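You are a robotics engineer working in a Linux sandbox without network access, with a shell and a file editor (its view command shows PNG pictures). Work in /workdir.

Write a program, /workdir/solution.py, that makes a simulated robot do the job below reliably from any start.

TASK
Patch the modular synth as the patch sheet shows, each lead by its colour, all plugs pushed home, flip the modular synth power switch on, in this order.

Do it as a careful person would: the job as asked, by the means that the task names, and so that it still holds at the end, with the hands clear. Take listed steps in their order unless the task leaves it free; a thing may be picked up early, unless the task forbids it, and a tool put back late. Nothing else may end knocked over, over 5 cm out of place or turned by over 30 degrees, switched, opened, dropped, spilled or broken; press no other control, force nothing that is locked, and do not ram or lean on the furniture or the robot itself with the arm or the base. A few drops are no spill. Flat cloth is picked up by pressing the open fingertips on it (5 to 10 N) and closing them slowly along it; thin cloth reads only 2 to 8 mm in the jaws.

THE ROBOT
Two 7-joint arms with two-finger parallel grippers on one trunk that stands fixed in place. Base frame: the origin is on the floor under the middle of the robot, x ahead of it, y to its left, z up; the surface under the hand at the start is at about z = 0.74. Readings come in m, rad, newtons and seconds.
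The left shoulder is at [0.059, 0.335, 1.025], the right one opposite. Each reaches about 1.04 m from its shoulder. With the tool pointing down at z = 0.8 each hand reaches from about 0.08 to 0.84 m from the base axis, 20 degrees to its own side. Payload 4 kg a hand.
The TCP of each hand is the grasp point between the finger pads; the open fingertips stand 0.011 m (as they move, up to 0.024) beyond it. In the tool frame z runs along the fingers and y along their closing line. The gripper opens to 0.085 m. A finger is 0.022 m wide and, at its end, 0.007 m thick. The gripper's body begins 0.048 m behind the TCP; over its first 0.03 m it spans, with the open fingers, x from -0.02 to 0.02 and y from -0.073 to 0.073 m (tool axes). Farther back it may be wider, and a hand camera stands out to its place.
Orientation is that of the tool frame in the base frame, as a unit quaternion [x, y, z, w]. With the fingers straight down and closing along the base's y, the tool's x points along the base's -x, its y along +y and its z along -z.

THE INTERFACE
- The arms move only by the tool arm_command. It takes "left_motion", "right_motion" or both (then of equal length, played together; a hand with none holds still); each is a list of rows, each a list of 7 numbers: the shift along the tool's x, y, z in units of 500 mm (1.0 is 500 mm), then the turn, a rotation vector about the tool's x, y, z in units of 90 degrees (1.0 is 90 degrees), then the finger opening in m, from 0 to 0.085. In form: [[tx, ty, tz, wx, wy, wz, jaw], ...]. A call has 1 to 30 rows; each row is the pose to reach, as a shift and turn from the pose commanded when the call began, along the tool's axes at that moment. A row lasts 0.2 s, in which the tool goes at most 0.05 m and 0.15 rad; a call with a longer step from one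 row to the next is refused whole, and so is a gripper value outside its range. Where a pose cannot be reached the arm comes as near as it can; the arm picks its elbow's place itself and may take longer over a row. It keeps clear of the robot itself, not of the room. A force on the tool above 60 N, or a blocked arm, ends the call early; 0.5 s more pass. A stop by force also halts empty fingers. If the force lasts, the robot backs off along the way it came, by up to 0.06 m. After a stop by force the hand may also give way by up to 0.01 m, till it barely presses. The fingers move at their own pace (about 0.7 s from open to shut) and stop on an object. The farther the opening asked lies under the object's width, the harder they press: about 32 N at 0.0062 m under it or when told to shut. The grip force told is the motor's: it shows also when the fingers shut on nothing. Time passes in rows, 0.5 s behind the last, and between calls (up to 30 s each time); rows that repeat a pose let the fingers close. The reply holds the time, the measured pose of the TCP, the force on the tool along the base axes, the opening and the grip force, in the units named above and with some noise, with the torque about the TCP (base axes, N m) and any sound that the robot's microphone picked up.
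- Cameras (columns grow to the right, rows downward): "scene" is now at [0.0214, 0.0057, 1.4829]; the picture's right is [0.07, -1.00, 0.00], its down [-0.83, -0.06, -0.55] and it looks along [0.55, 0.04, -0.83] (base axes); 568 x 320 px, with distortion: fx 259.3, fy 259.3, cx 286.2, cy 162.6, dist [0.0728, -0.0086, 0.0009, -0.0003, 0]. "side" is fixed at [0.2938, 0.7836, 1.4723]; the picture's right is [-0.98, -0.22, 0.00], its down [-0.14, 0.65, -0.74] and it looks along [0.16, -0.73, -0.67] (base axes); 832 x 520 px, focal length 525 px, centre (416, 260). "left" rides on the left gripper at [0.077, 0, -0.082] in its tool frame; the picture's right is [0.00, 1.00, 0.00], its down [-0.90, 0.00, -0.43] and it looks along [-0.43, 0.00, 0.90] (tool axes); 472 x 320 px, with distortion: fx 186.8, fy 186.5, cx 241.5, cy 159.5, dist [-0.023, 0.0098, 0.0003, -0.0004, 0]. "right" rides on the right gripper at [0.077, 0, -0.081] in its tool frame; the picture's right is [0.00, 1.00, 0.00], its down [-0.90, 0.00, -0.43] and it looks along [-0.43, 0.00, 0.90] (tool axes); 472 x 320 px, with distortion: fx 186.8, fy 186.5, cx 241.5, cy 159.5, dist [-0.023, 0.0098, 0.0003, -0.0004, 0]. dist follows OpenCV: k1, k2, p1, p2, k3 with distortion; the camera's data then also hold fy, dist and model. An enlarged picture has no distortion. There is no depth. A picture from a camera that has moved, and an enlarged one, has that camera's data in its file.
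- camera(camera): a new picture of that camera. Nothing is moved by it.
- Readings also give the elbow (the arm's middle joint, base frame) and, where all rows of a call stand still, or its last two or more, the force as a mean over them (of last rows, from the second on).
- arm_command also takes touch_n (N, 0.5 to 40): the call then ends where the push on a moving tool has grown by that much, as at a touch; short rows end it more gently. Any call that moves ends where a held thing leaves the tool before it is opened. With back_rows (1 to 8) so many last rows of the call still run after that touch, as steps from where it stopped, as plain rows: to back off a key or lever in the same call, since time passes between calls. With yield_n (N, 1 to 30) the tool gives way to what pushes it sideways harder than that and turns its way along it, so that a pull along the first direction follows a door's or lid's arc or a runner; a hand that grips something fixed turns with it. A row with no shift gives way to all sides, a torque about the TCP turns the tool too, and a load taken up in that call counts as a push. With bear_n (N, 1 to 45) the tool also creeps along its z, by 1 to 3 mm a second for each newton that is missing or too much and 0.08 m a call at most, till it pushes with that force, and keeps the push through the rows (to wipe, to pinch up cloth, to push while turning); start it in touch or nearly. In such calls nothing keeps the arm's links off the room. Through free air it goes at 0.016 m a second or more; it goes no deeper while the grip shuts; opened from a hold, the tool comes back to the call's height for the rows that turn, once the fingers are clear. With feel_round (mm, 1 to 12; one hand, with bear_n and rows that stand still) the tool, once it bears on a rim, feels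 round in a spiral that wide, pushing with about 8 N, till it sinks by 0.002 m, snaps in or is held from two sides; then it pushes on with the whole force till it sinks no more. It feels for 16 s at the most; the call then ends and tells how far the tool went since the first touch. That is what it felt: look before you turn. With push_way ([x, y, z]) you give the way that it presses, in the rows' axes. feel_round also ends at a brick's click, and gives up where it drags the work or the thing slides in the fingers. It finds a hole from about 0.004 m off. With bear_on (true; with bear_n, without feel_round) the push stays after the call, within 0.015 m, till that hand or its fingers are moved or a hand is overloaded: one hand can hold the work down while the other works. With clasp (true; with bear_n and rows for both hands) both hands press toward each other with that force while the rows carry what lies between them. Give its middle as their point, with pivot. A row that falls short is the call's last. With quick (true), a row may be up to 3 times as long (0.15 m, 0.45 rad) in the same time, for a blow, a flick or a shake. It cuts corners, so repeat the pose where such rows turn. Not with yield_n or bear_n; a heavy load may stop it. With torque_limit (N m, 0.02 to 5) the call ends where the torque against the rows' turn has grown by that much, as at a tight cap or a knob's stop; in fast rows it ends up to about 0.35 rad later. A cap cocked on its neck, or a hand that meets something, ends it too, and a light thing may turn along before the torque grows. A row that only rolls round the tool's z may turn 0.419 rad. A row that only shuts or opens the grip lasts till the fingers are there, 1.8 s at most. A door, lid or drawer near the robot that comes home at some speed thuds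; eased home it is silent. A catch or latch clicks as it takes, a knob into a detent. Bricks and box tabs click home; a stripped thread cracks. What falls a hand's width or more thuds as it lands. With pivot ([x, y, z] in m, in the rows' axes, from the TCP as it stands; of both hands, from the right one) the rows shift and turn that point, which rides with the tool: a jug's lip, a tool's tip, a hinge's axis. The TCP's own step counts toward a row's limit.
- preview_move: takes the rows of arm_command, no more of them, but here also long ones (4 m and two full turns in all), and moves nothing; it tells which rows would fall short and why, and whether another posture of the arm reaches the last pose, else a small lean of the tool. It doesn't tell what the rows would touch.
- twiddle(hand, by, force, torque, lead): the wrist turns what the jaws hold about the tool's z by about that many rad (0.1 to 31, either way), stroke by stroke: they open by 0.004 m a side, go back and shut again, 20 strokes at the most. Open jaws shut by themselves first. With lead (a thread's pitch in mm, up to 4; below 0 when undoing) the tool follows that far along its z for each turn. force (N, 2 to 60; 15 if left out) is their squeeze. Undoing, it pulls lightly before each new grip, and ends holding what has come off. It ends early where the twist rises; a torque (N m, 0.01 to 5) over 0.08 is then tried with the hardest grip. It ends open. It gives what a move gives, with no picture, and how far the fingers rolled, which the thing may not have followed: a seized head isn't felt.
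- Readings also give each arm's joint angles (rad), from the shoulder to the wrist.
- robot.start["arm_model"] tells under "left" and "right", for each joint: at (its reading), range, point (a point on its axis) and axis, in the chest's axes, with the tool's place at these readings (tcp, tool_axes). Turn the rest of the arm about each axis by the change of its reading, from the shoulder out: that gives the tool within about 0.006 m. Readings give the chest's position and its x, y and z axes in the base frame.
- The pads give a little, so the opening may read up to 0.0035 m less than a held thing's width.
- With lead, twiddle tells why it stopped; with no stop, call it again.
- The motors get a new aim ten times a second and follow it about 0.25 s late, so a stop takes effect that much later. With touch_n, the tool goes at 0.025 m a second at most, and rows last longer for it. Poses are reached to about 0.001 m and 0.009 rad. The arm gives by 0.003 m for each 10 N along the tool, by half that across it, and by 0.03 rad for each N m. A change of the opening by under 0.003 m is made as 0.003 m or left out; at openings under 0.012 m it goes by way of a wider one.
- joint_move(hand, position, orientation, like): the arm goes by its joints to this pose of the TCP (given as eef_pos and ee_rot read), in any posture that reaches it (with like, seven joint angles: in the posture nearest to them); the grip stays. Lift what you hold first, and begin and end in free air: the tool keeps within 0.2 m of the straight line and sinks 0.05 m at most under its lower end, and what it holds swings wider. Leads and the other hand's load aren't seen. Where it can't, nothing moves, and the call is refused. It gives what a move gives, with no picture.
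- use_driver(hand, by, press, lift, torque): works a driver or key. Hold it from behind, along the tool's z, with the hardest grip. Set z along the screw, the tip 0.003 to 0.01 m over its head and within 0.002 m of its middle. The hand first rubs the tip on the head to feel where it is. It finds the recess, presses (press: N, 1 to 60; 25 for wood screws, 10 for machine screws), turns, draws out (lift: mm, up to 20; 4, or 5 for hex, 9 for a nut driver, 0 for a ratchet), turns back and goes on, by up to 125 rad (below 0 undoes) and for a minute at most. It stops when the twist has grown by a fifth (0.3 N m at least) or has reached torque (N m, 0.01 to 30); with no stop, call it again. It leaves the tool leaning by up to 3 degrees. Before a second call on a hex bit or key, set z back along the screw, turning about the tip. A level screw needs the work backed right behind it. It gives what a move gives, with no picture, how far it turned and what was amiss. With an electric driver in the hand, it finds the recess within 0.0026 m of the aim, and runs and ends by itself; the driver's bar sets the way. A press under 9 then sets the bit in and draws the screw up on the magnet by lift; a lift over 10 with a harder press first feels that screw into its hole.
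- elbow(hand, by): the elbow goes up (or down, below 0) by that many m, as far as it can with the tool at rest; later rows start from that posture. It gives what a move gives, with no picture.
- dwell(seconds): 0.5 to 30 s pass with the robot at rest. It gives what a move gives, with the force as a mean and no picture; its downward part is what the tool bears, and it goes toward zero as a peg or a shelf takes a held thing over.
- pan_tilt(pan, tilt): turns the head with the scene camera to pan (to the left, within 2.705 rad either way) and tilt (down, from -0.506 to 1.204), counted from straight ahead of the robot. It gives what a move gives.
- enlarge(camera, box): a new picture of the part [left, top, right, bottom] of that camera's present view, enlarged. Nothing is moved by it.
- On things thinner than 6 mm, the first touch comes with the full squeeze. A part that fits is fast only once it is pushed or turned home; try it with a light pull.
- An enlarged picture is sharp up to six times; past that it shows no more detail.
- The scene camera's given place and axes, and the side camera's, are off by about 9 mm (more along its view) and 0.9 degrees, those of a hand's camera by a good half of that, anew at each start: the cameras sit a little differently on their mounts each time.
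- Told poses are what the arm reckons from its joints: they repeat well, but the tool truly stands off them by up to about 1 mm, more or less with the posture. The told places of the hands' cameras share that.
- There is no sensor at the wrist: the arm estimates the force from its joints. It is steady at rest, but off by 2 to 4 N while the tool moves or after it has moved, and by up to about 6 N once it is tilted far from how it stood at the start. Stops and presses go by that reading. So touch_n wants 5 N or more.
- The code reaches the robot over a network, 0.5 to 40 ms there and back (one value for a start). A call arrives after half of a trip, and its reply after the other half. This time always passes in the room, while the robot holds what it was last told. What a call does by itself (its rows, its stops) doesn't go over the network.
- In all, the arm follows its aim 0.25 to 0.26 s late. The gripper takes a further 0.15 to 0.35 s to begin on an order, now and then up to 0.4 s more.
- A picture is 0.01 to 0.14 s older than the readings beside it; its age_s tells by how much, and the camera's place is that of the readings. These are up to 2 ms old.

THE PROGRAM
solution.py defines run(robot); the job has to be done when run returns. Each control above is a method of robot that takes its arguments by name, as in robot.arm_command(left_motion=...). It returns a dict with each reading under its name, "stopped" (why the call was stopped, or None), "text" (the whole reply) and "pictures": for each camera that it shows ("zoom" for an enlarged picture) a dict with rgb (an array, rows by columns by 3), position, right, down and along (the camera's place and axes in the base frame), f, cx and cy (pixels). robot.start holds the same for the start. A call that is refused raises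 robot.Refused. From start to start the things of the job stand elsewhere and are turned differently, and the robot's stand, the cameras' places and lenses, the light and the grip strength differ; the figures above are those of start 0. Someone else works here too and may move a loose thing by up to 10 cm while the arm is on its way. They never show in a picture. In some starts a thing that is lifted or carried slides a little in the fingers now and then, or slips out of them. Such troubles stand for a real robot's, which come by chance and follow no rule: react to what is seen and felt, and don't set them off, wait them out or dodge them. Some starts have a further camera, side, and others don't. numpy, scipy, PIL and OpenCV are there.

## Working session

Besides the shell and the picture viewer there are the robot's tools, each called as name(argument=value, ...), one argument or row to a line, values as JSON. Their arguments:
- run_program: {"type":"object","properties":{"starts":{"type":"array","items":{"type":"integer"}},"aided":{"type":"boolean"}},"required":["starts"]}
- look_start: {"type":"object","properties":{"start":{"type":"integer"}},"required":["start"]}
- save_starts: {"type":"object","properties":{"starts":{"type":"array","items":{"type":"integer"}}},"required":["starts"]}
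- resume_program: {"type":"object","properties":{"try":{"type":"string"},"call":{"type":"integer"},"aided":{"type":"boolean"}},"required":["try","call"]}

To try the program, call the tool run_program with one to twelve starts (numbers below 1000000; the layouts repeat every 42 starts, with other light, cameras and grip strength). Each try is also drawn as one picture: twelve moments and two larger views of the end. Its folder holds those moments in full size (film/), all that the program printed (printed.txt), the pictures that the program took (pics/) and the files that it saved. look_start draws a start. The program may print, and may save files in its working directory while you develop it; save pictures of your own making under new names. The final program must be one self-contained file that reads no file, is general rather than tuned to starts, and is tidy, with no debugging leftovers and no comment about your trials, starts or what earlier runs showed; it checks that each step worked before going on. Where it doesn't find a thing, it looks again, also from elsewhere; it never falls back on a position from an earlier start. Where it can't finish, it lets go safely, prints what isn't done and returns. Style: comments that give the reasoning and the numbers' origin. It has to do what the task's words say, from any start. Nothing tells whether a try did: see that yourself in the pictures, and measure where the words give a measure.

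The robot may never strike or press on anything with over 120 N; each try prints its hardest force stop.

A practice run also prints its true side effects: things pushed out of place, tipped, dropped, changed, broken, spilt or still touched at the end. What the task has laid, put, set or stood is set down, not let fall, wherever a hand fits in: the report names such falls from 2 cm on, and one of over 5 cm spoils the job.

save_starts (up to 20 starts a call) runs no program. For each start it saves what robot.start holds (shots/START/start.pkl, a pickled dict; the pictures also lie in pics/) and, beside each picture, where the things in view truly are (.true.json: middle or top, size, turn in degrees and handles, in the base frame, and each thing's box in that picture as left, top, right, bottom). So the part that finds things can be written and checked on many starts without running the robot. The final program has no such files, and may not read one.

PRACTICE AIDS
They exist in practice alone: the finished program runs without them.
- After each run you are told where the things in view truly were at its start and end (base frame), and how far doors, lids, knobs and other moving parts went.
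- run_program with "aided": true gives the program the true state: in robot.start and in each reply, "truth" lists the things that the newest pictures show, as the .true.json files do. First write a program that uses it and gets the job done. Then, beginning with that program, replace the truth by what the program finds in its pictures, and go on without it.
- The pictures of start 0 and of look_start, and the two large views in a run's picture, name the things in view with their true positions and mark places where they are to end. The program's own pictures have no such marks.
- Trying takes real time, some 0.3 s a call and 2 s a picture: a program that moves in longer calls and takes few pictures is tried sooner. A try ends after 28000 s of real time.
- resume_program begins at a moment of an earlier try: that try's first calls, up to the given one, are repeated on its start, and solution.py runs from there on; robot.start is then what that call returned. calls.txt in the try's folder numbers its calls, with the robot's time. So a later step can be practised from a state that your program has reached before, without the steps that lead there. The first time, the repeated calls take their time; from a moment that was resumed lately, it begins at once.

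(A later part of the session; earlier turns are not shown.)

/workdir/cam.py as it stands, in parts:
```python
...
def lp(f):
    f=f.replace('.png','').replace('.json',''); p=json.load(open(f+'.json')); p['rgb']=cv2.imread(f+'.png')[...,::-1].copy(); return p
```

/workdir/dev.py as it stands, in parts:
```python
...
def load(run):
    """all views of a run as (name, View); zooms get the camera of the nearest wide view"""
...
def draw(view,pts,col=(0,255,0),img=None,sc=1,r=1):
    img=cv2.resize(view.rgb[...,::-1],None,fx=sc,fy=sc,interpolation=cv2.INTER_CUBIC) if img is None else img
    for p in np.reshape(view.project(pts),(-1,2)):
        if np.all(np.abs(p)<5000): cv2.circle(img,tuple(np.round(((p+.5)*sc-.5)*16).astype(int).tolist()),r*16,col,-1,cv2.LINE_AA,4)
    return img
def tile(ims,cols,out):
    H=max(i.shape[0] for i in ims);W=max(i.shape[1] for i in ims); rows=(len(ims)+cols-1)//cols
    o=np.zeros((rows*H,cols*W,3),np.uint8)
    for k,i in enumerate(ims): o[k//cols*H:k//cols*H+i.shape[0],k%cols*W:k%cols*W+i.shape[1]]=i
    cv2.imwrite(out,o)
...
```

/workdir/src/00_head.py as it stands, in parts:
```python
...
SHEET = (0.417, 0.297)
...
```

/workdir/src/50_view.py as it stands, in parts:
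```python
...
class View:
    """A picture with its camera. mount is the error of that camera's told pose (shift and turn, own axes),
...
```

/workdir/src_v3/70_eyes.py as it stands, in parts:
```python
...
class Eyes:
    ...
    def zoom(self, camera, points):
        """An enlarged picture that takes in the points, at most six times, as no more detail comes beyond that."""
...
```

View /workdir/v/a.png

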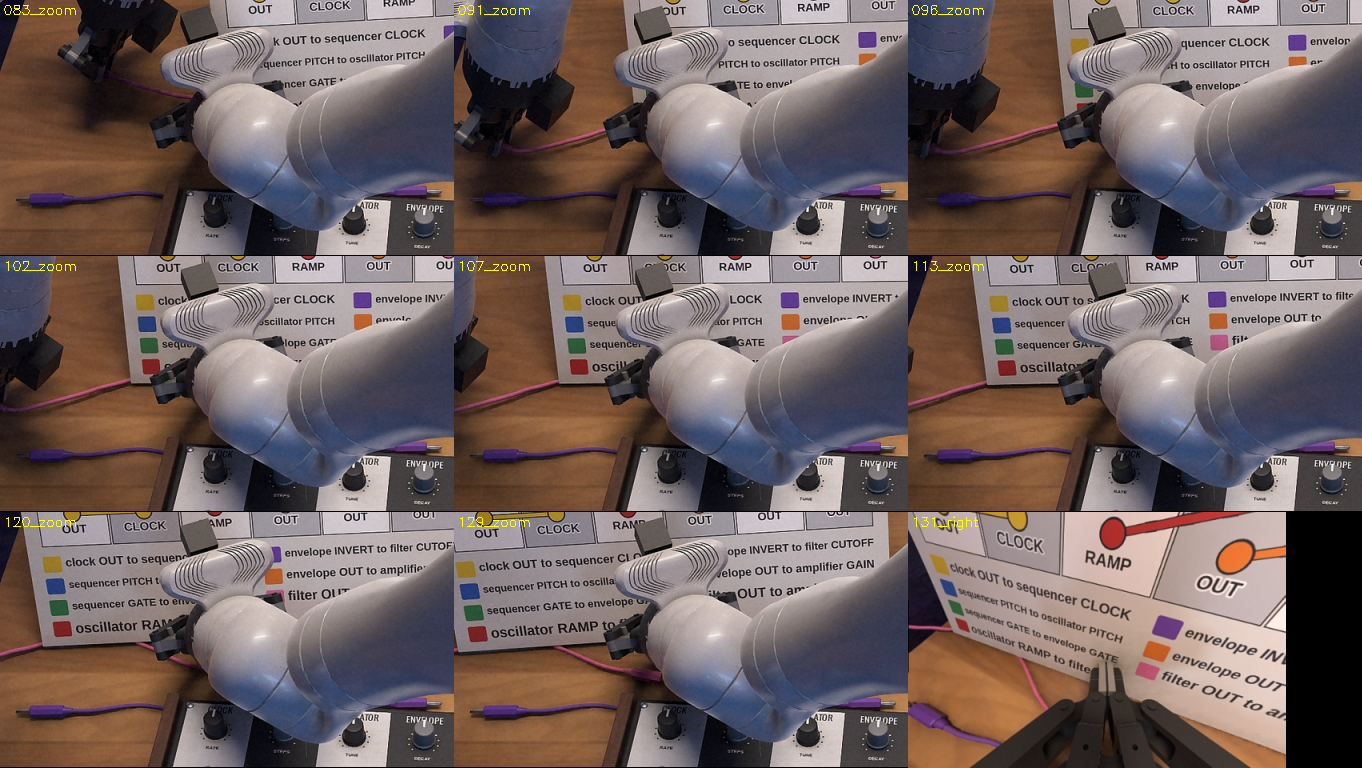

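```bash
cd /workdir && export OMP_NUM_THREADS=1 && cat src/55_sheet.py && cat > t41.py <<'EOF'
from dev import *
# triangulate the board's corner from run 024 pictures (drawn: fitted sheet outline)
run='029_start23'; st=pickle.load(open('runs/025_start23/state0057_gripped.pkl','rb')); foot,axes=st['sheet']
f=sorted(glob.glob(f'runs/{run}/pics/*right.png'))[-2]; v=View(lp(f),'right',st['mounts']['right'])
out=np.vstack([foot+np.linspace(-.5,.5,80)[:,None]*SHEET[0]*axes[0],foot-SHEET[0]/2*axes[0]+np.linspace(0,SHEET[1],60)[:,None]*axes[1]])
ims=[draw(v,out,sc=2)]
f=sorted(glob.glob('runs/024_start23/pics/*zoom.png'))[-1]; v=View(lp(f),'left',st['mounts']['left']); ims.append(draw(v,out,sc=1.5,r=2))
tile(ims,2,'v/a.png')
EOF
python t41.py
```

```text
# ---------------------------------------------------------------- the patch sheet

def sheet_axes(yaw, lean=SHEET_LEAN):
    """Along the sheet, up its face and out of its face."""
    along, up = level(yaw - np.pi / 2), np.cos(lean) * UP + np.sin(lean) * level(yaw)
    return np.array([along, up, np.cross(along, up)])


def on_sheet(across, up):
    """Sheet coordinates of shares of its width and height."""
    return np.stack(np.broadcast_arrays((np.asarray(across) - 0.5) * SHEET[0], np.asarray(up) * SHEET[1], 0.0), -1)


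def sheet_rims(count):
    shares = np.linspace(0.06, 0.94, count)
    rims = [on_sheet(0, shares), on_sheet(1, shares), on_sheet(shares, 0), on_sheet(shares, 1)]
    return np.concatenate(rims), np.repeat([(-1, 0, 0), (1, 0, 0), (0, -1, 0), (0, 1, 0)], count, 0)


def find_sheet(view, room):
    """Rough place of the sheet: a pale oblong of its size that stands on the table and faces the robot."""
    pale = np.log(cv2.dilate(view.rgb.min(2), np.ones((2, 2), np.uint8)) + np.float32(12))
    pale = cv2.GaussianBlur(pale, (0, 0), 1.0)
    local, outwards = sheet_rims(7)
    u, v = np.meshgrid(np.arange(-0.45, 0.55, 0.012), np.arange(0.1, 0.55, 0.012))
    feet = room.panel.place(np.c_[u.ravel(), v.ravel(), np.full(u.size, -PANEL_HEIGHT)])
    best, found = -np.inf, None
    for yaw in room.panel.yaw + np.radians(np.arange(-32, 33, 4)):
        axes = sheet_axes(yaw)
        inside, outside = (view.sample(feet[:, None] + (local + d * outwards) @ axes, pale) for d in (-0.01, 0.014))
        score = (np.clip(inside - outside, -0.3, 0.5) + 0.3 * inside).mean(1)
        if score.max() > best:
            best, found = score.max(), (feet[score.argmax()], axes)
    return found


def fit_sheet(view, sheet):
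    """Fit the sheet's place, yaw and lean to its rims."""
    local, outwards = sheet_rims(20)
    pale = view.rgb.min(2).astype(np.float32)
    first = x = np.r_[sheet[0], np.arctan2(sheet[1][0, 0], -sheet[1][0, 1]), SHEET_LEAN]

    def misses(x):
        rims = ((view.project(x[:3] + local @ sheet_axes(*x[3:])) - pixels) * normals).sum(1)
        return np.r_[softened(rims[slope > 2], max(1.0, reach * 200)), (x - first) / [0.05, 0.05, 0.01, 0.2, 0.05]]

    for reach in (0.02, 0.008, 0.003):
        axes = sheet_axes(*x[3:])
        points = x[:3] + local @ axes
        pixels, normals = image_normals(view, points, np.cross(outwards @ axes, axes[2]), outwards @ axes)
        pixels, slope = falling_edges(pale, pixels, normals, max(2.0, reach * view.f[0] / view.depth(x[:3])))
        x = least_squares(misses, x, x_scale=0.001, max_nfev=25).x
    return x[:3], sheet_axes(*x[3:])


def read_sheet(view, sheet):
    """{colour: its two jacks}, from the coloured discs (7 mm in radius) on the drawing's jacks.
    None unless each jack is plainly blank or coloured, and each colour turns up twice."""
    ring = np.array([0.0035 * level(a) for a in np.arange(8) * np.pi / 4] + [np.zeros(3)])
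    jacks = [(c, r) for c in range(6) for r in range(3)]
    points = sheet[0] + np.array([on_sheet(SHEET_COLUMNS[c], SHEET_ROWS[r]) + ring for c, r in jacks]) @ sheet[1]
    if not view.shows(points).all():
        return None
    patch = {}
    for jack, tints in zip(jacks, view.tints(view.sample(points))):
        tint = np.median(tints, 0)
        if norm(tint) > 0.2:
            # Print is paler than the leads' plastic, so the hue alone decides.
            colour = max(COLOURS, key=lambda name: unit(COLOURS[name]) @ unit(tint))
            if np.median(norm(tints - tint)) > 0.12 or unit(COLOURS[colour]) @ unit(tint) < 0.95:
                return None
            patch.setdefault(colour, []).append(jack)
    return patch if patch and all(len(pair) == 2 for pair in patch.values()) else None
```

View /workdir/v/a.png

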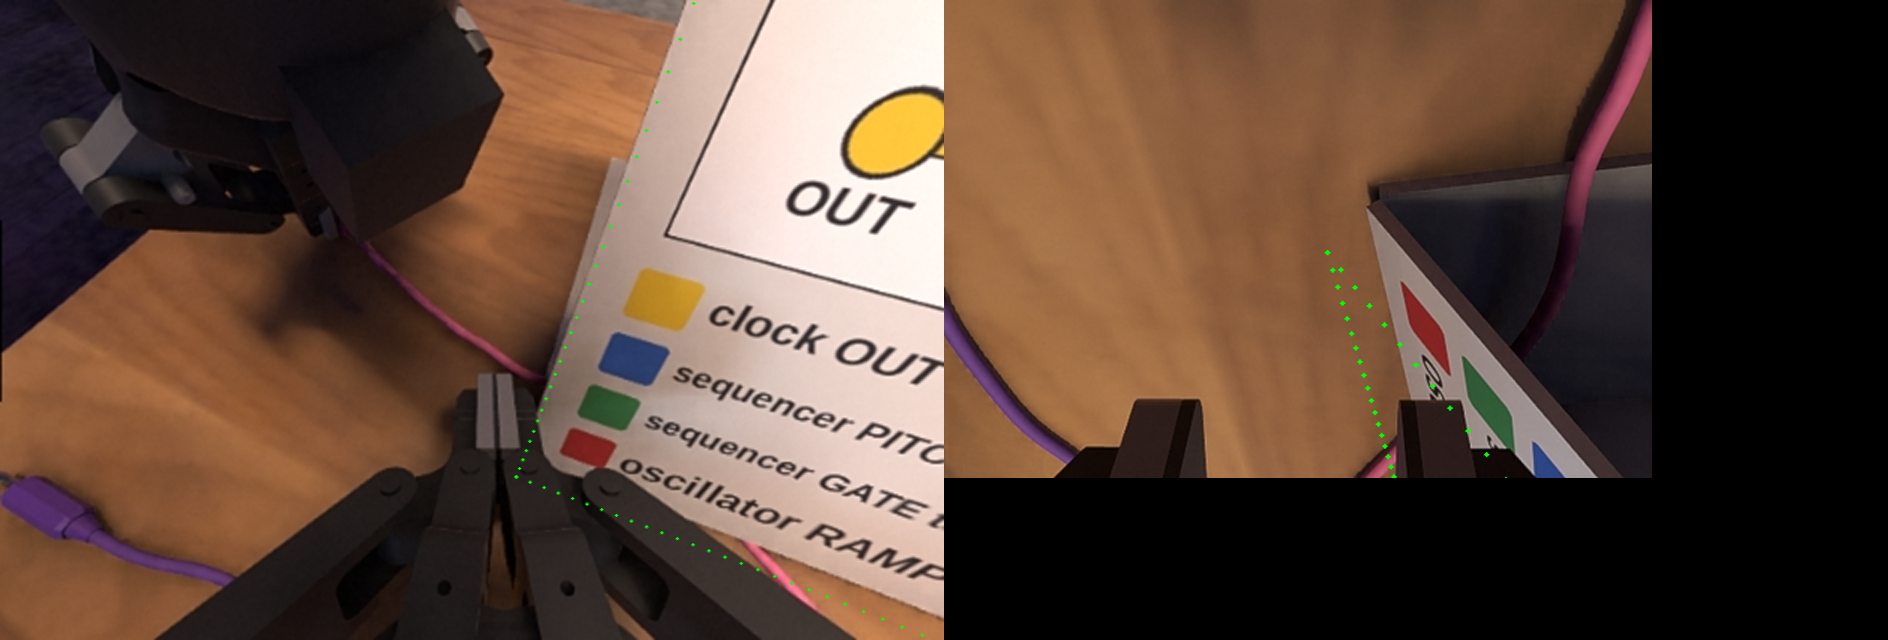

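```bash
cd /workdir && ls && wc -l src/*.py
```

```text
__pycache__
base.py
build.sh
cal.pkl
cam.py
cases.py
cases023.pkl
dev.py
fake.py
mont.py
mt.py
pics
resume.sh
runs
shots
show.py
sm.py
solution.py
src
src_v1
src_v2
src_v3
start0
stats.pkl
t1.py
t10.py
t11.py
t12.py
t13.py
t14.py
t15.py
t15b.py
t16.py
t17.py
t18.py
t19.py
t2.py
t20.py
t21.py
t22.py
t3.py
t30.py
t31.py
t32.py
t33.py
t34.py
t35.py
t36.py
t37.py
t38.py
t39.py
t4.py
t40.py
t41.py
t5.py
t6.py
t7.py
t8.py
t9.py
tt.py
v
x1.py
x2.py
x5.npy
x6.py
x7.py
x8.py
x9.py
x_job.py
x_test.py
    52 src/00_head.py
    56 src/05_dev.py
    57 src/10_math.py
    79 src/20_kin.py
   161 src/30_room.py
   211 src/40_hand.py
   215 src/50_view.py
    75 src/55_sheet.py
   211 src/60_plug.py
    65 src/70_eyes.py
   124 src/72_survey.py
    65 src/75_grips.py
   150 src/78_sight.py
   456 src/80_lead.py
   177 src/90_job.py
  2154 total
```

```bash
cd /workdir && cat src/00_head.py src/05_dev.py src/10_math.py src/20_kin.py src/30_room.py
```

```text
"""Patch the modular synth as its patch sheet shows, then switch it on."""

import copy
import itertools
from collections import Counter, namedtuple
from functools import cached_property

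import cv2
import numpy as np
from scipy import ndimage
from scipy.optimize import least_squares, linear_sum_assignment
from scipy.spatial.distance import cdist
from scipy.spatial.transform import Rotation

TABLE_Z = 0.74          # as given; replaced by the panel's measured height less PANEL_HEIGHT
JOINT_MARGIN = 0.08     # rad kept from every joint's end
TRIES = 6               # troubles borne with one lead before it is given up

# The synth's make, in m, in panel axes: u to the right, v away from the player, w up,
# from the middle of the third module's face plate.
PITCH = 0.058                       # from module to module
ROWS = (0.012, -0.023, -0.058)      # v of the three jacks of a module
PLATE = (0.02875, 0.0835)           # half sides of a face plate; plates 0, 2 and 4 are white
PANEL_HEIGHT = 0.062                # over the table
CASE = [((-0.166, -0.089, -0.07), (0.268, 0.089, 0.0)),     # the box and its two wooden cheeks
        ((-0.166, -0.092, -0.07), (-0.151, 0.092, 0.005)), ((0.253, -0.092, -0.07), (0.268, 0.092, 0.005))]
KNOB_V, KNOB_HEIGHT, KNOB_RADIUS = 0.054, 0.022, 0.011
ROCKER, LAMP = (0.222, -0.031), (0.222, 0.02)

# The patch sheet: A3, leaning back on its stand. Its drawing has the panel's 6 x 3 jacks on a regular grid,
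# given here in shares of its width (from the left) and height (from below).
SHEET = (0.417, 0.297)
SHEET_LEAN = np.radians(30)
SHEET_COLUMNS = 0.107 + 0.1562 * np.arange(6)
SHEET_ROWS = 0.702 - 0.14 * np.arange(3)

# A plug, measured from its foot, where the pin leaves the eight-sided body.
PIN, BODY, RELIEF = 0.014, 0.03, 0.008
PIN_RADIUS, PLUG_RADIUS = 0.00175, 0.0056
CABLE = 0.29

# Tints (see View.tints) of the colours that leads come in, and of what lies behind them.
COLOURS = {"red": (0.74, 0.36), "orange": (0.44, 0.83), "yellow": (0.12, 0.8), "green": (-0.47, 0.08),
           "blue": (-0.29, -0.66), "purple": (0.31, -0.46), "pink": (0.49, 0.0)}
BACKDROPS = {"wood": (0.21, 0.42), "dim room": (0.03, -0.36)}
WARMER = np.array([0.38, 0.92])     # the way a tint shifts from the room's bluish light to the lamp's


class Trouble(Exception):
    """A step did not work out; the caller may try another way."""


import pickle, base64, zlib
LOG = [0, 0, 0]
N_LEADS = 7
STATE = None
PINS = []
def log(*things):
  with open("log.txt", "a") as f:
    with np.printoptions(precision=4, suppress=True, linewidth=200):
        print(f"[{LOG[0]:.0f}s c{LOG[2]} f{LOG[1]}]", *[round(float(t), 4) if isinstance(t, (float, np.floating)) else t for t in things], file=f)
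def shot(views, plug):
    LOG[1] += 1
    ims = []
    for v in views:
        im = v.rgb[..., ::-1].copy()
        for p in v.project(np.vstack([plug_rims(v, plug)[0], plug.at(PIN)])):
            cv2.circle(im, tuple(np.clip(np.round(p * 16), -9e4, 9e4).astype(int).tolist()), 14, (255, 255, 255), -1, cv2.LINE_AA, 4)
        ims.append(im)
    cv2.imwrite(f"fit{LOG[1]:03d}.jpg", np.hstack(ims))
class Counted:
    def __init__(s, robot):
        s.r, s.Refused, s.start = robot, robot.Refused, dict(robot.start)
        if STATE:
            s.state = pickle.loads(zlib.decompress(base64.b64decode(STATE)))
            LOG[2] = s.state["call"]
            s.start = dict(s.state["reading"], arm_model=robot.start["arm_model"], pictures={
                k: dict(v, rgb=np.zeros((v["size"][1], v["size"][0], 3), np.uint8)) for k, v in s.state["lenses"].items()})
    def __getattr__(s, name):
        def f(**k):
            out = getattr(s.r, name)(**k)
            LOG[2] += 1
            return out
        return f
def checkpoint(job, name):
    L = {}
    for k in job.eyes.lenses:
        v = job.eyes.lens(k)
        L[k] = dict(position=v.told.p, right=v.told.R[:, 0], down=v.told.R[:, 1], along=v.told.R[:, 2], f=v.f[0], fy=v.f[1],
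                    cx=v.middle[0] + .5, cy=v.middle[1] + .5, dist=v.dist, size=v.size)
    st = dict(call=LOG[2], lenses=L, reading={k: v for k, v in job.reading.items() if k not in ("pictures", "truth")},
              mounts=job.eyes.mounts, whites=job.eyes.whites, panel=(job.room.panel.origin, job.room.panel.yaw), sheet=job.room.sheet,
              plugged=job.room.plugged, patch=job.patch, home=job.home,
              hands={n: (tuple(h.aim), h.jaw, h.held and tuple(h.held)) for n, h in job.hands.items()})
    pickle.dump(st, open(f"state{LOG[2]:04d}_{name}.pkl", "wb"))
def restore(job):
    if not STATE:
        return False
    st = job.robot.state
    job.eyes.mounts, job.eyes.whites, job.patch = st["mounts"], st["whites"], st["patch"]
    job.room.panel, job.room.sheet, job.room.plugged = Panel(*st["panel"]), st["sheet"], st["plugged"]
    job.home = st.get("home", set(st["plugged"]))
    for n, (aim, jaw, held) in st["hands"].items():
        h = job.hands[n]
        h.aim, h.jaw, h.held = Pose(*aim), jaw, held and Plug(*held)
    return True


# ---------------------------------------------------------------- geometry

UP = np.array([0.0, 0.0, 1.0])
Pose = namedtuple("Pose", "p R")


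def norm(v):
    return np.linalg.norm(v, axis=-1)


def unit(v):
    v = np.asarray(v, float)
    return v / np.maximum(norm(v), 1e-12)[..., None]


def wrapped(angle):
    return (angle + np.pi) % (2 * np.pi) - np.pi


def rotation(vector):
    return Rotation.from_rotvec(np.array(vector, float)).as_matrix()


def turn_of(matrix):
    return Rotation.from_matrix(matrix).as_rotvec()


def orthonormal(matrix):
    return Rotation.from_matrix(matrix).as_matrix()


def level(heading):
    return np.array([np.cos(heading), np.sin(heading), 0.0])


def frame(z, x):
    """Axes with the given z and an x as near to the given one as can be."""
    z = unit(z)
    x = unit(x - z * (z @ x))
    return np.stack([x, np.cross(z, x), z], 1)


def attitude(heading, tilt):
    """Tool axes with the camera behind the fingers as seen along the heading, and the fingers
    swung from straight down towards the heading by tilt (above 0 the camera is the low side)."""
    ahead = level(heading)
    return frame(np.sin(tilt) * ahead - np.cos(tilt) * UP, -np.cos(tilt) * ahead - np.sin(tilt) * UP)


def shifted(pose, by):
    return Pose(pose.p + by, pose.R)


def between(a, b, share):
    return Pose(a.p + share * (b.p - a.p), a.R @ rotation(share * turn_of(a.R.T @ b.R)))


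# ---------------------------------------------------------------- kinematics

def turns(axis, angles):
    """Rotation matrices about one unit axis, for an array of angles."""
    k = np.cross(np.eye(3), axis)
    a = np.asarray(angles)[..., None, None]
    return np.eye(3) + np.sin(a) * k + (1 - np.cos(a)) * (k @ k)


def zyz(m):
    """Both sets of z-y-z Euler angles of the matrices m."""
    a = np.arctan2(m[:, 1, 2], m[:, 0, 2])
    b = np.arccos(np.clip(m[:, 2, 2], -1, 1))
    c = np.arctan2(m[:, 2, 1], -m[:, 2, 0])
    return np.stack([a, b, c], 1), np.stack([a + np.pi, -b, c + np.pi], 1)


class Chain:
    """One arm's kinematics, from robot.start["arm_model"]."""

    def __init__(self, model, chest, chest_axes):
        self.at = np.array(model["at"])
        self.low, self.high = np.array(model["range"]).T
        self.points = chest + np.array(model["point"]) @ chest_axes
        self.axes = unit(np.array(model["axis"]) @ chest_axes)
        self.tcp = chest + np.array(model["tcp"]) @ chest_axes
        self.tool = orthonormal((np.array(model["tool_axes"]) @ chest_axes).T)
        # At all-zero readings the arm points straight up; that gives its lengths and each joint's sense.
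        tcp, self.tool0, points, axes = (a[0] for a in self.forward(np.zeros((1, 7))))
        self.sense = np.sign(axes[np.arange(7), [2, 1, 2, 1, 2, 1, 2]])
        self.shoulder = np.array([*points[0, :2], points[1, 2]])
        self.upper, self.fore, self.hand = np.diff([*points[[1, 3, 5], 2], tcp[2]])

    def forward(self, q):
        """TCP, tool axes, joint points and joint axes for each row of q."""
        rot = np.tile(np.eye(3), (len(q), 1, 1))
        shift = np.zeros((len(q), 3))
        points, axes = [], []
        for point, axis, angle in zip(self.points, self.axes, (q - self.at).T):
            points.append(rot @ point + shift)
            axes.append(rot @ axis)
            rot = rot @ turns(axis, angle)
            shift = points[-1] - rot @ point
        return rot @ self.tcp + shift, rot @ self.tool, np.stack(points, 1), np.stack(axes, 1)

    def margin(self, q):
        return np.minimum(q - self.low, self.high - q).min(-1)

    def postures(self, pose):
        """Joint angles that reach the pose, for elbows swung every 9 degrees and both wrist flips."""
        reach = pose.p - self.hand * pose.R[:, 2] - self.shoulder
        d = norm(reach)
        bend = (d * d - self.upper ** 2 - self.fore ** 2) / (2 * self.upper * self.fore)
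        if abs(bend) > 0.99:
            return np.zeros((0, 7))
        bend = np.arccos(bend)
        n = reach / d
        top = unit(UP - n * n[2])
        swing = np.radians(np.arange(-90, 91, 9))[:, None]
        along = (d * d + self.upper ** 2 - self.fore ** 2) / (2 * d)
        elbow = along * n + np.sqrt(self.upper ** 2 - along ** 2) * (np.cos(swing) * top + np.sin(swing) * np.cross(n, top))
        z = unit(elbow)
        y = unit(np.cross(z, reach - elbow))
        upper = np.stack([np.cross(y, z), y, z], -1)
        wrist = (upper @ turns(np.eye(3)[1], bend)).transpose(0, 2, 1) @ pose.R @ self.tool0.T
        q = np.vstack([np.c_[s, np.full(len(s), bend), w] for s in zyz(upper) for w in zyz(wrist)])
        q = wrapped(q * self.sense)
        q = q[self.margin(q) > -0.05]
        # The links are set off sideways by some 12 mm, which the closed form leaves out: polish by Newton steps.
        for _ in range(4):
            if not len(q):
                return q
            p, rot, points, axes = self.forward(q)
            miss = np.c_[pose.p - p, 0.5 * np.cross(rot, pose.R, axis=-2).sum(-1)]
            jac = np.concatenate([np.cross(axes, p[:, None] - points), axes], -1)
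            q = q + (jac @ np.linalg.solve(jac.transpose(0, 2, 1) @ jac + 1e-5 * np.eye(6), miss[..., None]))[..., 0]
        return q[(norm(miss) < 0.002) & (self.margin(q) > JOINT_MARGIN)]


# ---------------------------------------------------------------- obstacles and routes

class Panel:
    """Where the synth's front panel lies."""

    def __init__(self, origin, yaw):
        self.origin, self.yaw = np.array(origin), yaw
        self.axes = np.array([level(yaw - np.pi / 2), level(yaw), UP])

    def place(self, uvw):
        return self.origin + np.asarray(uvw) @ self.axes

    def local(self, points):
        return (points - self.origin) @ self.axes.T

    def jack(self, jack):
        column, row = jack
        return self.place([(column - 2) * PITCH, ROWS[row], 0.001])


def box_distance(points, low, high):
    out = np.maximum(np.asarray(low) - points, points - np.asarray(high))
    return norm(np.maximum(out, 0)) + np.minimum(out.max(-1), 0)


def post_distance(points, foot, height, radius):
    rel = points - foot
    rel[..., 2] -= np.clip(rel[..., 2], 0, height - radius)
    return norm(rel) - radius


def fingertip(gap):
    """How far the fingertips stand beyond the TCP: they swing on 57.5 mm links, from 11 mm (open) to 24 mm."""
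    return np.sqrt(0.0575 ** 2 - (gap / 2 - 0.0057) ** 2) - 0.033


FINGER_BALLS = 10


def hand_balls(gap):
    """The hand's outline as balls (x, y, z, radius) in tool axes; the first FINGER_BALLS are the fingers."""
    h, tip = gap / 2, fingertip(gap)
    paired = [(x, h + 0.007, tip - back, 0.007) for x in (-0.004, 0.004) for back in (0.007, 0.019)]
    paired += [(0, h + 0.006, tip - 0.033, 0.012), (0, h + 0.022, tip - 0.049, 0.013),
               (0, 0.038 + 0.58 * h, -0.045 - 0.4 * h, 0.012), (0, 0.053 + 0.15 * h, -0.066 - 0.5 * h, 0.013),
               (0, 0.012 + h / 2, -0.045, 0.02), (0, 0.025, -0.08, 0.024), (0.06, 0.026, -0.152, 0.025)]
    single = [(0, 0, -z, 0.041) for z in (0.125, 0.165, 0.21, 0.26)]
    single += [(-0.043, 0, -0.097, 0.022), (0.083, 0, -0.099, 0.021), (0.055, 0, -0.113, 0.012), (0.06, 0, -0.152, 0.025)]
    return np.array([(x, side * y, z, r) for x, y, z, r in paired for side in (1, -1)] + single)


def hand_outline(p, rot, gap):
    balls = hand_balls(gap)
    return p[:, None] + balls[:, :3] @ rot.transpose(0, 2, 1), balls[:, 3]


def arm_outline(chain, q, gap):
    """Middles and radii of balls round hand, forearm and upper arm, for each row of q."""
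    p, rot, joints, _ = chain.forward(q)
    middles, radii = hand_outline(p, rot, gap)
    share = np.linspace(0, 1, 7)[:-1, None]
    links = [joints[:, a, None] * (1 - share) + joints[:, b, None] * share for a, b in ((5, 3), (3, 1))]
    return np.concatenate([middles, *links], 1), np.r_[radii, np.full(12, 0.058)]


class Room:
    """What the arms must keep off."""

    def __init__(self):
        self.panel = None
        self.sheet = None       # (middle of the lower edge, axes: along it, up its face, out of its face)
        self.plugged = {}       # jack -> colour
        self.dangling = None    # the tip of a plug that hangs from a hand

    @property
    def table(self):
        return TABLE_Z if self.panel is None else self.panel.origin[2] - PANEL_HEIGHT

    def clearance(self, middles, radii, loops=False, skip=None):
        """Least room round each set of balls. Fingers may come down to the table. With loops, the air
        that leads arch or hang through counts too; skip is a jack whose plug is meant to be touched."""
        room = middles[..., 2] - self.table
        room[:, :FINGER_BALLS] += 0.02
        room = np.minimum(room, post_distance(middles, (0, 0, TABLE_Z), 0.85, 0.07))    # the head's mast
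        for side in (-1, 1):                                                            # the arms' pedestals
            room[:, :-9] = np.minimum(room[:, :-9], post_distance(middles[:, :-9], (0.06, 0.33 * side, TABLE_Z), 0.35, 0.065))
        if self.panel is not None:
            local = self.panel.local(middles)
            room = np.min([room, *(box_distance(local, *box) for box in CASE)], 0)
            posts = [((c - 2) * PITCH, KNOB_V, KNOB_HEIGHT + 0.004, KNOB_RADIUS) for c in range(6)]
            posts += [((c - 2) * PITCH, ROWS[r], 0.042, 0.006) for c, r in self.plugged if (c, r) != skip]
            posts += [(ROCKER[0], ROCKER[1] + v, 0.017, 0.011) for v in (-0.009, 0.009)]
            for u, v, height, radius in posts:
                room = np.minimum(room, post_distance(local, (u, v, 0), height, radius))
            if loops and self.plugged:
                room = np.minimum(room, box_distance(local, (-0.15, -0.08, 0), (0.21, 0.12, 0.16)))
        if loops and self.dangling is not None:
            room = np.minimum(room, post_distance(middles, self.dangling, 0.3, 0.012))
        if self.sheet is not None:
            local = (middles - self.sheet[0]) @ self.sheet[1].T
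            room = np.minimum(room, box_distance(local, (-SHEET[0] / 2, 0, -0.2), (SHEET[0] / 2, SHEET[1], 0)) - 0.012)
        return (room - radii).min(-1)


def apart(middles, radii, other_middles, other_radii):
    """Least distance from each set of balls to one other set."""
    gaps = cdist(middles.reshape(-1, 3), other_middles) - other_radii
    return (gaps.min(1).reshape(len(middles), len(radii)) - radii).min(-1)


def strain(chain, q):
    """What speaks against a posture: joints near their ends, a low elbow, a straight wrist or shoulder."""
    elbow = chain.forward(q)[2][:, 3, 2]
    return (6 * np.maximum(0, 0.3 - chain.margin(q)) + 5 * np.maximum(0, 1.22 - elbow)
            + 3 * np.maximum(0, 0.45 - q[:, 3]) + 2 * np.maximum(0, 0.25 - abs(q[:, 5])) + 2 * np.maximum(0, 0.2 - abs(q[:, 1])))


def steps_through(poses):
    """The poses with others put in, 6 cm or 0.3 rad apart at most, and where the given ones stand in that list."""
    steps, marks = [poses[0]], [0]
    for a, b in zip(poses, poses[1:]):
        n = int(max(norm(b.p - a.p) / 0.06, norm(turn_of(a.R.T @ b.R)) / 0.3)) + 1
        steps += [between(a, b, k / n) for k in range(1, n + 1)]
        marks.append(len(steps) - 1)
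    return steps, marks


def thread(chain, steps, free, first, first_cost=None):
    """Cheapest run of postures through the steps that begins with one of first (dynamic programming).
    free(q, k) tells which postures are clear at step k. Gives (cost, postures), or None."""
    cost = np.zeros(len(first)) if first_cost is None else first_cost
    layers, links = [first], []
    for k, pose in enumerate(steps[1:], 1):
        before, q = layers[-1], chain.postures(pose)
        if not len(q) or not len(before):
            return None
        q = q[free(q, k)]
        travel = norm(q[None] - before[:, None])
        i, j = np.nonzero(travel < 1.8)
        if not len(i):
            return None
        # Two postures follow one another only if the tool stays on its way half way between them.
        half = between(steps[k - 1], pose, 0.5)
        p, rot = chain.forward((before[i] + q[j]) / 2)[:2]
        keep = (norm(p - half.p) < 0.012) & ((rot * half.R).sum((1, 2)) > 2.99)
        total = np.full(travel.shape, np.inf)
        total[i[keep], j[keep]] = (cost[:, None] + 0.3 * travel + 0.3 * travel ** 2)[i[keep], j[keep]]
        alive = np.isfinite(total.min(0))
        if not alive.any():
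            return None
        layers.append(q[alive])
        links.append(total.argmin(0)[alive])
        cost = total.min(0)[alive] + strain(chain, q[alive]) * (1.0 if k == len(steps) - 1 else 0.15)
    if not len(cost):
        return None
    index = [int(cost.argmin())]
    for link in links[::-1]:
        index.append(link[index[-1]])
    return cost.min(), np.array([layer[i] for layer, i in zip(layers, index[::-1])])
```

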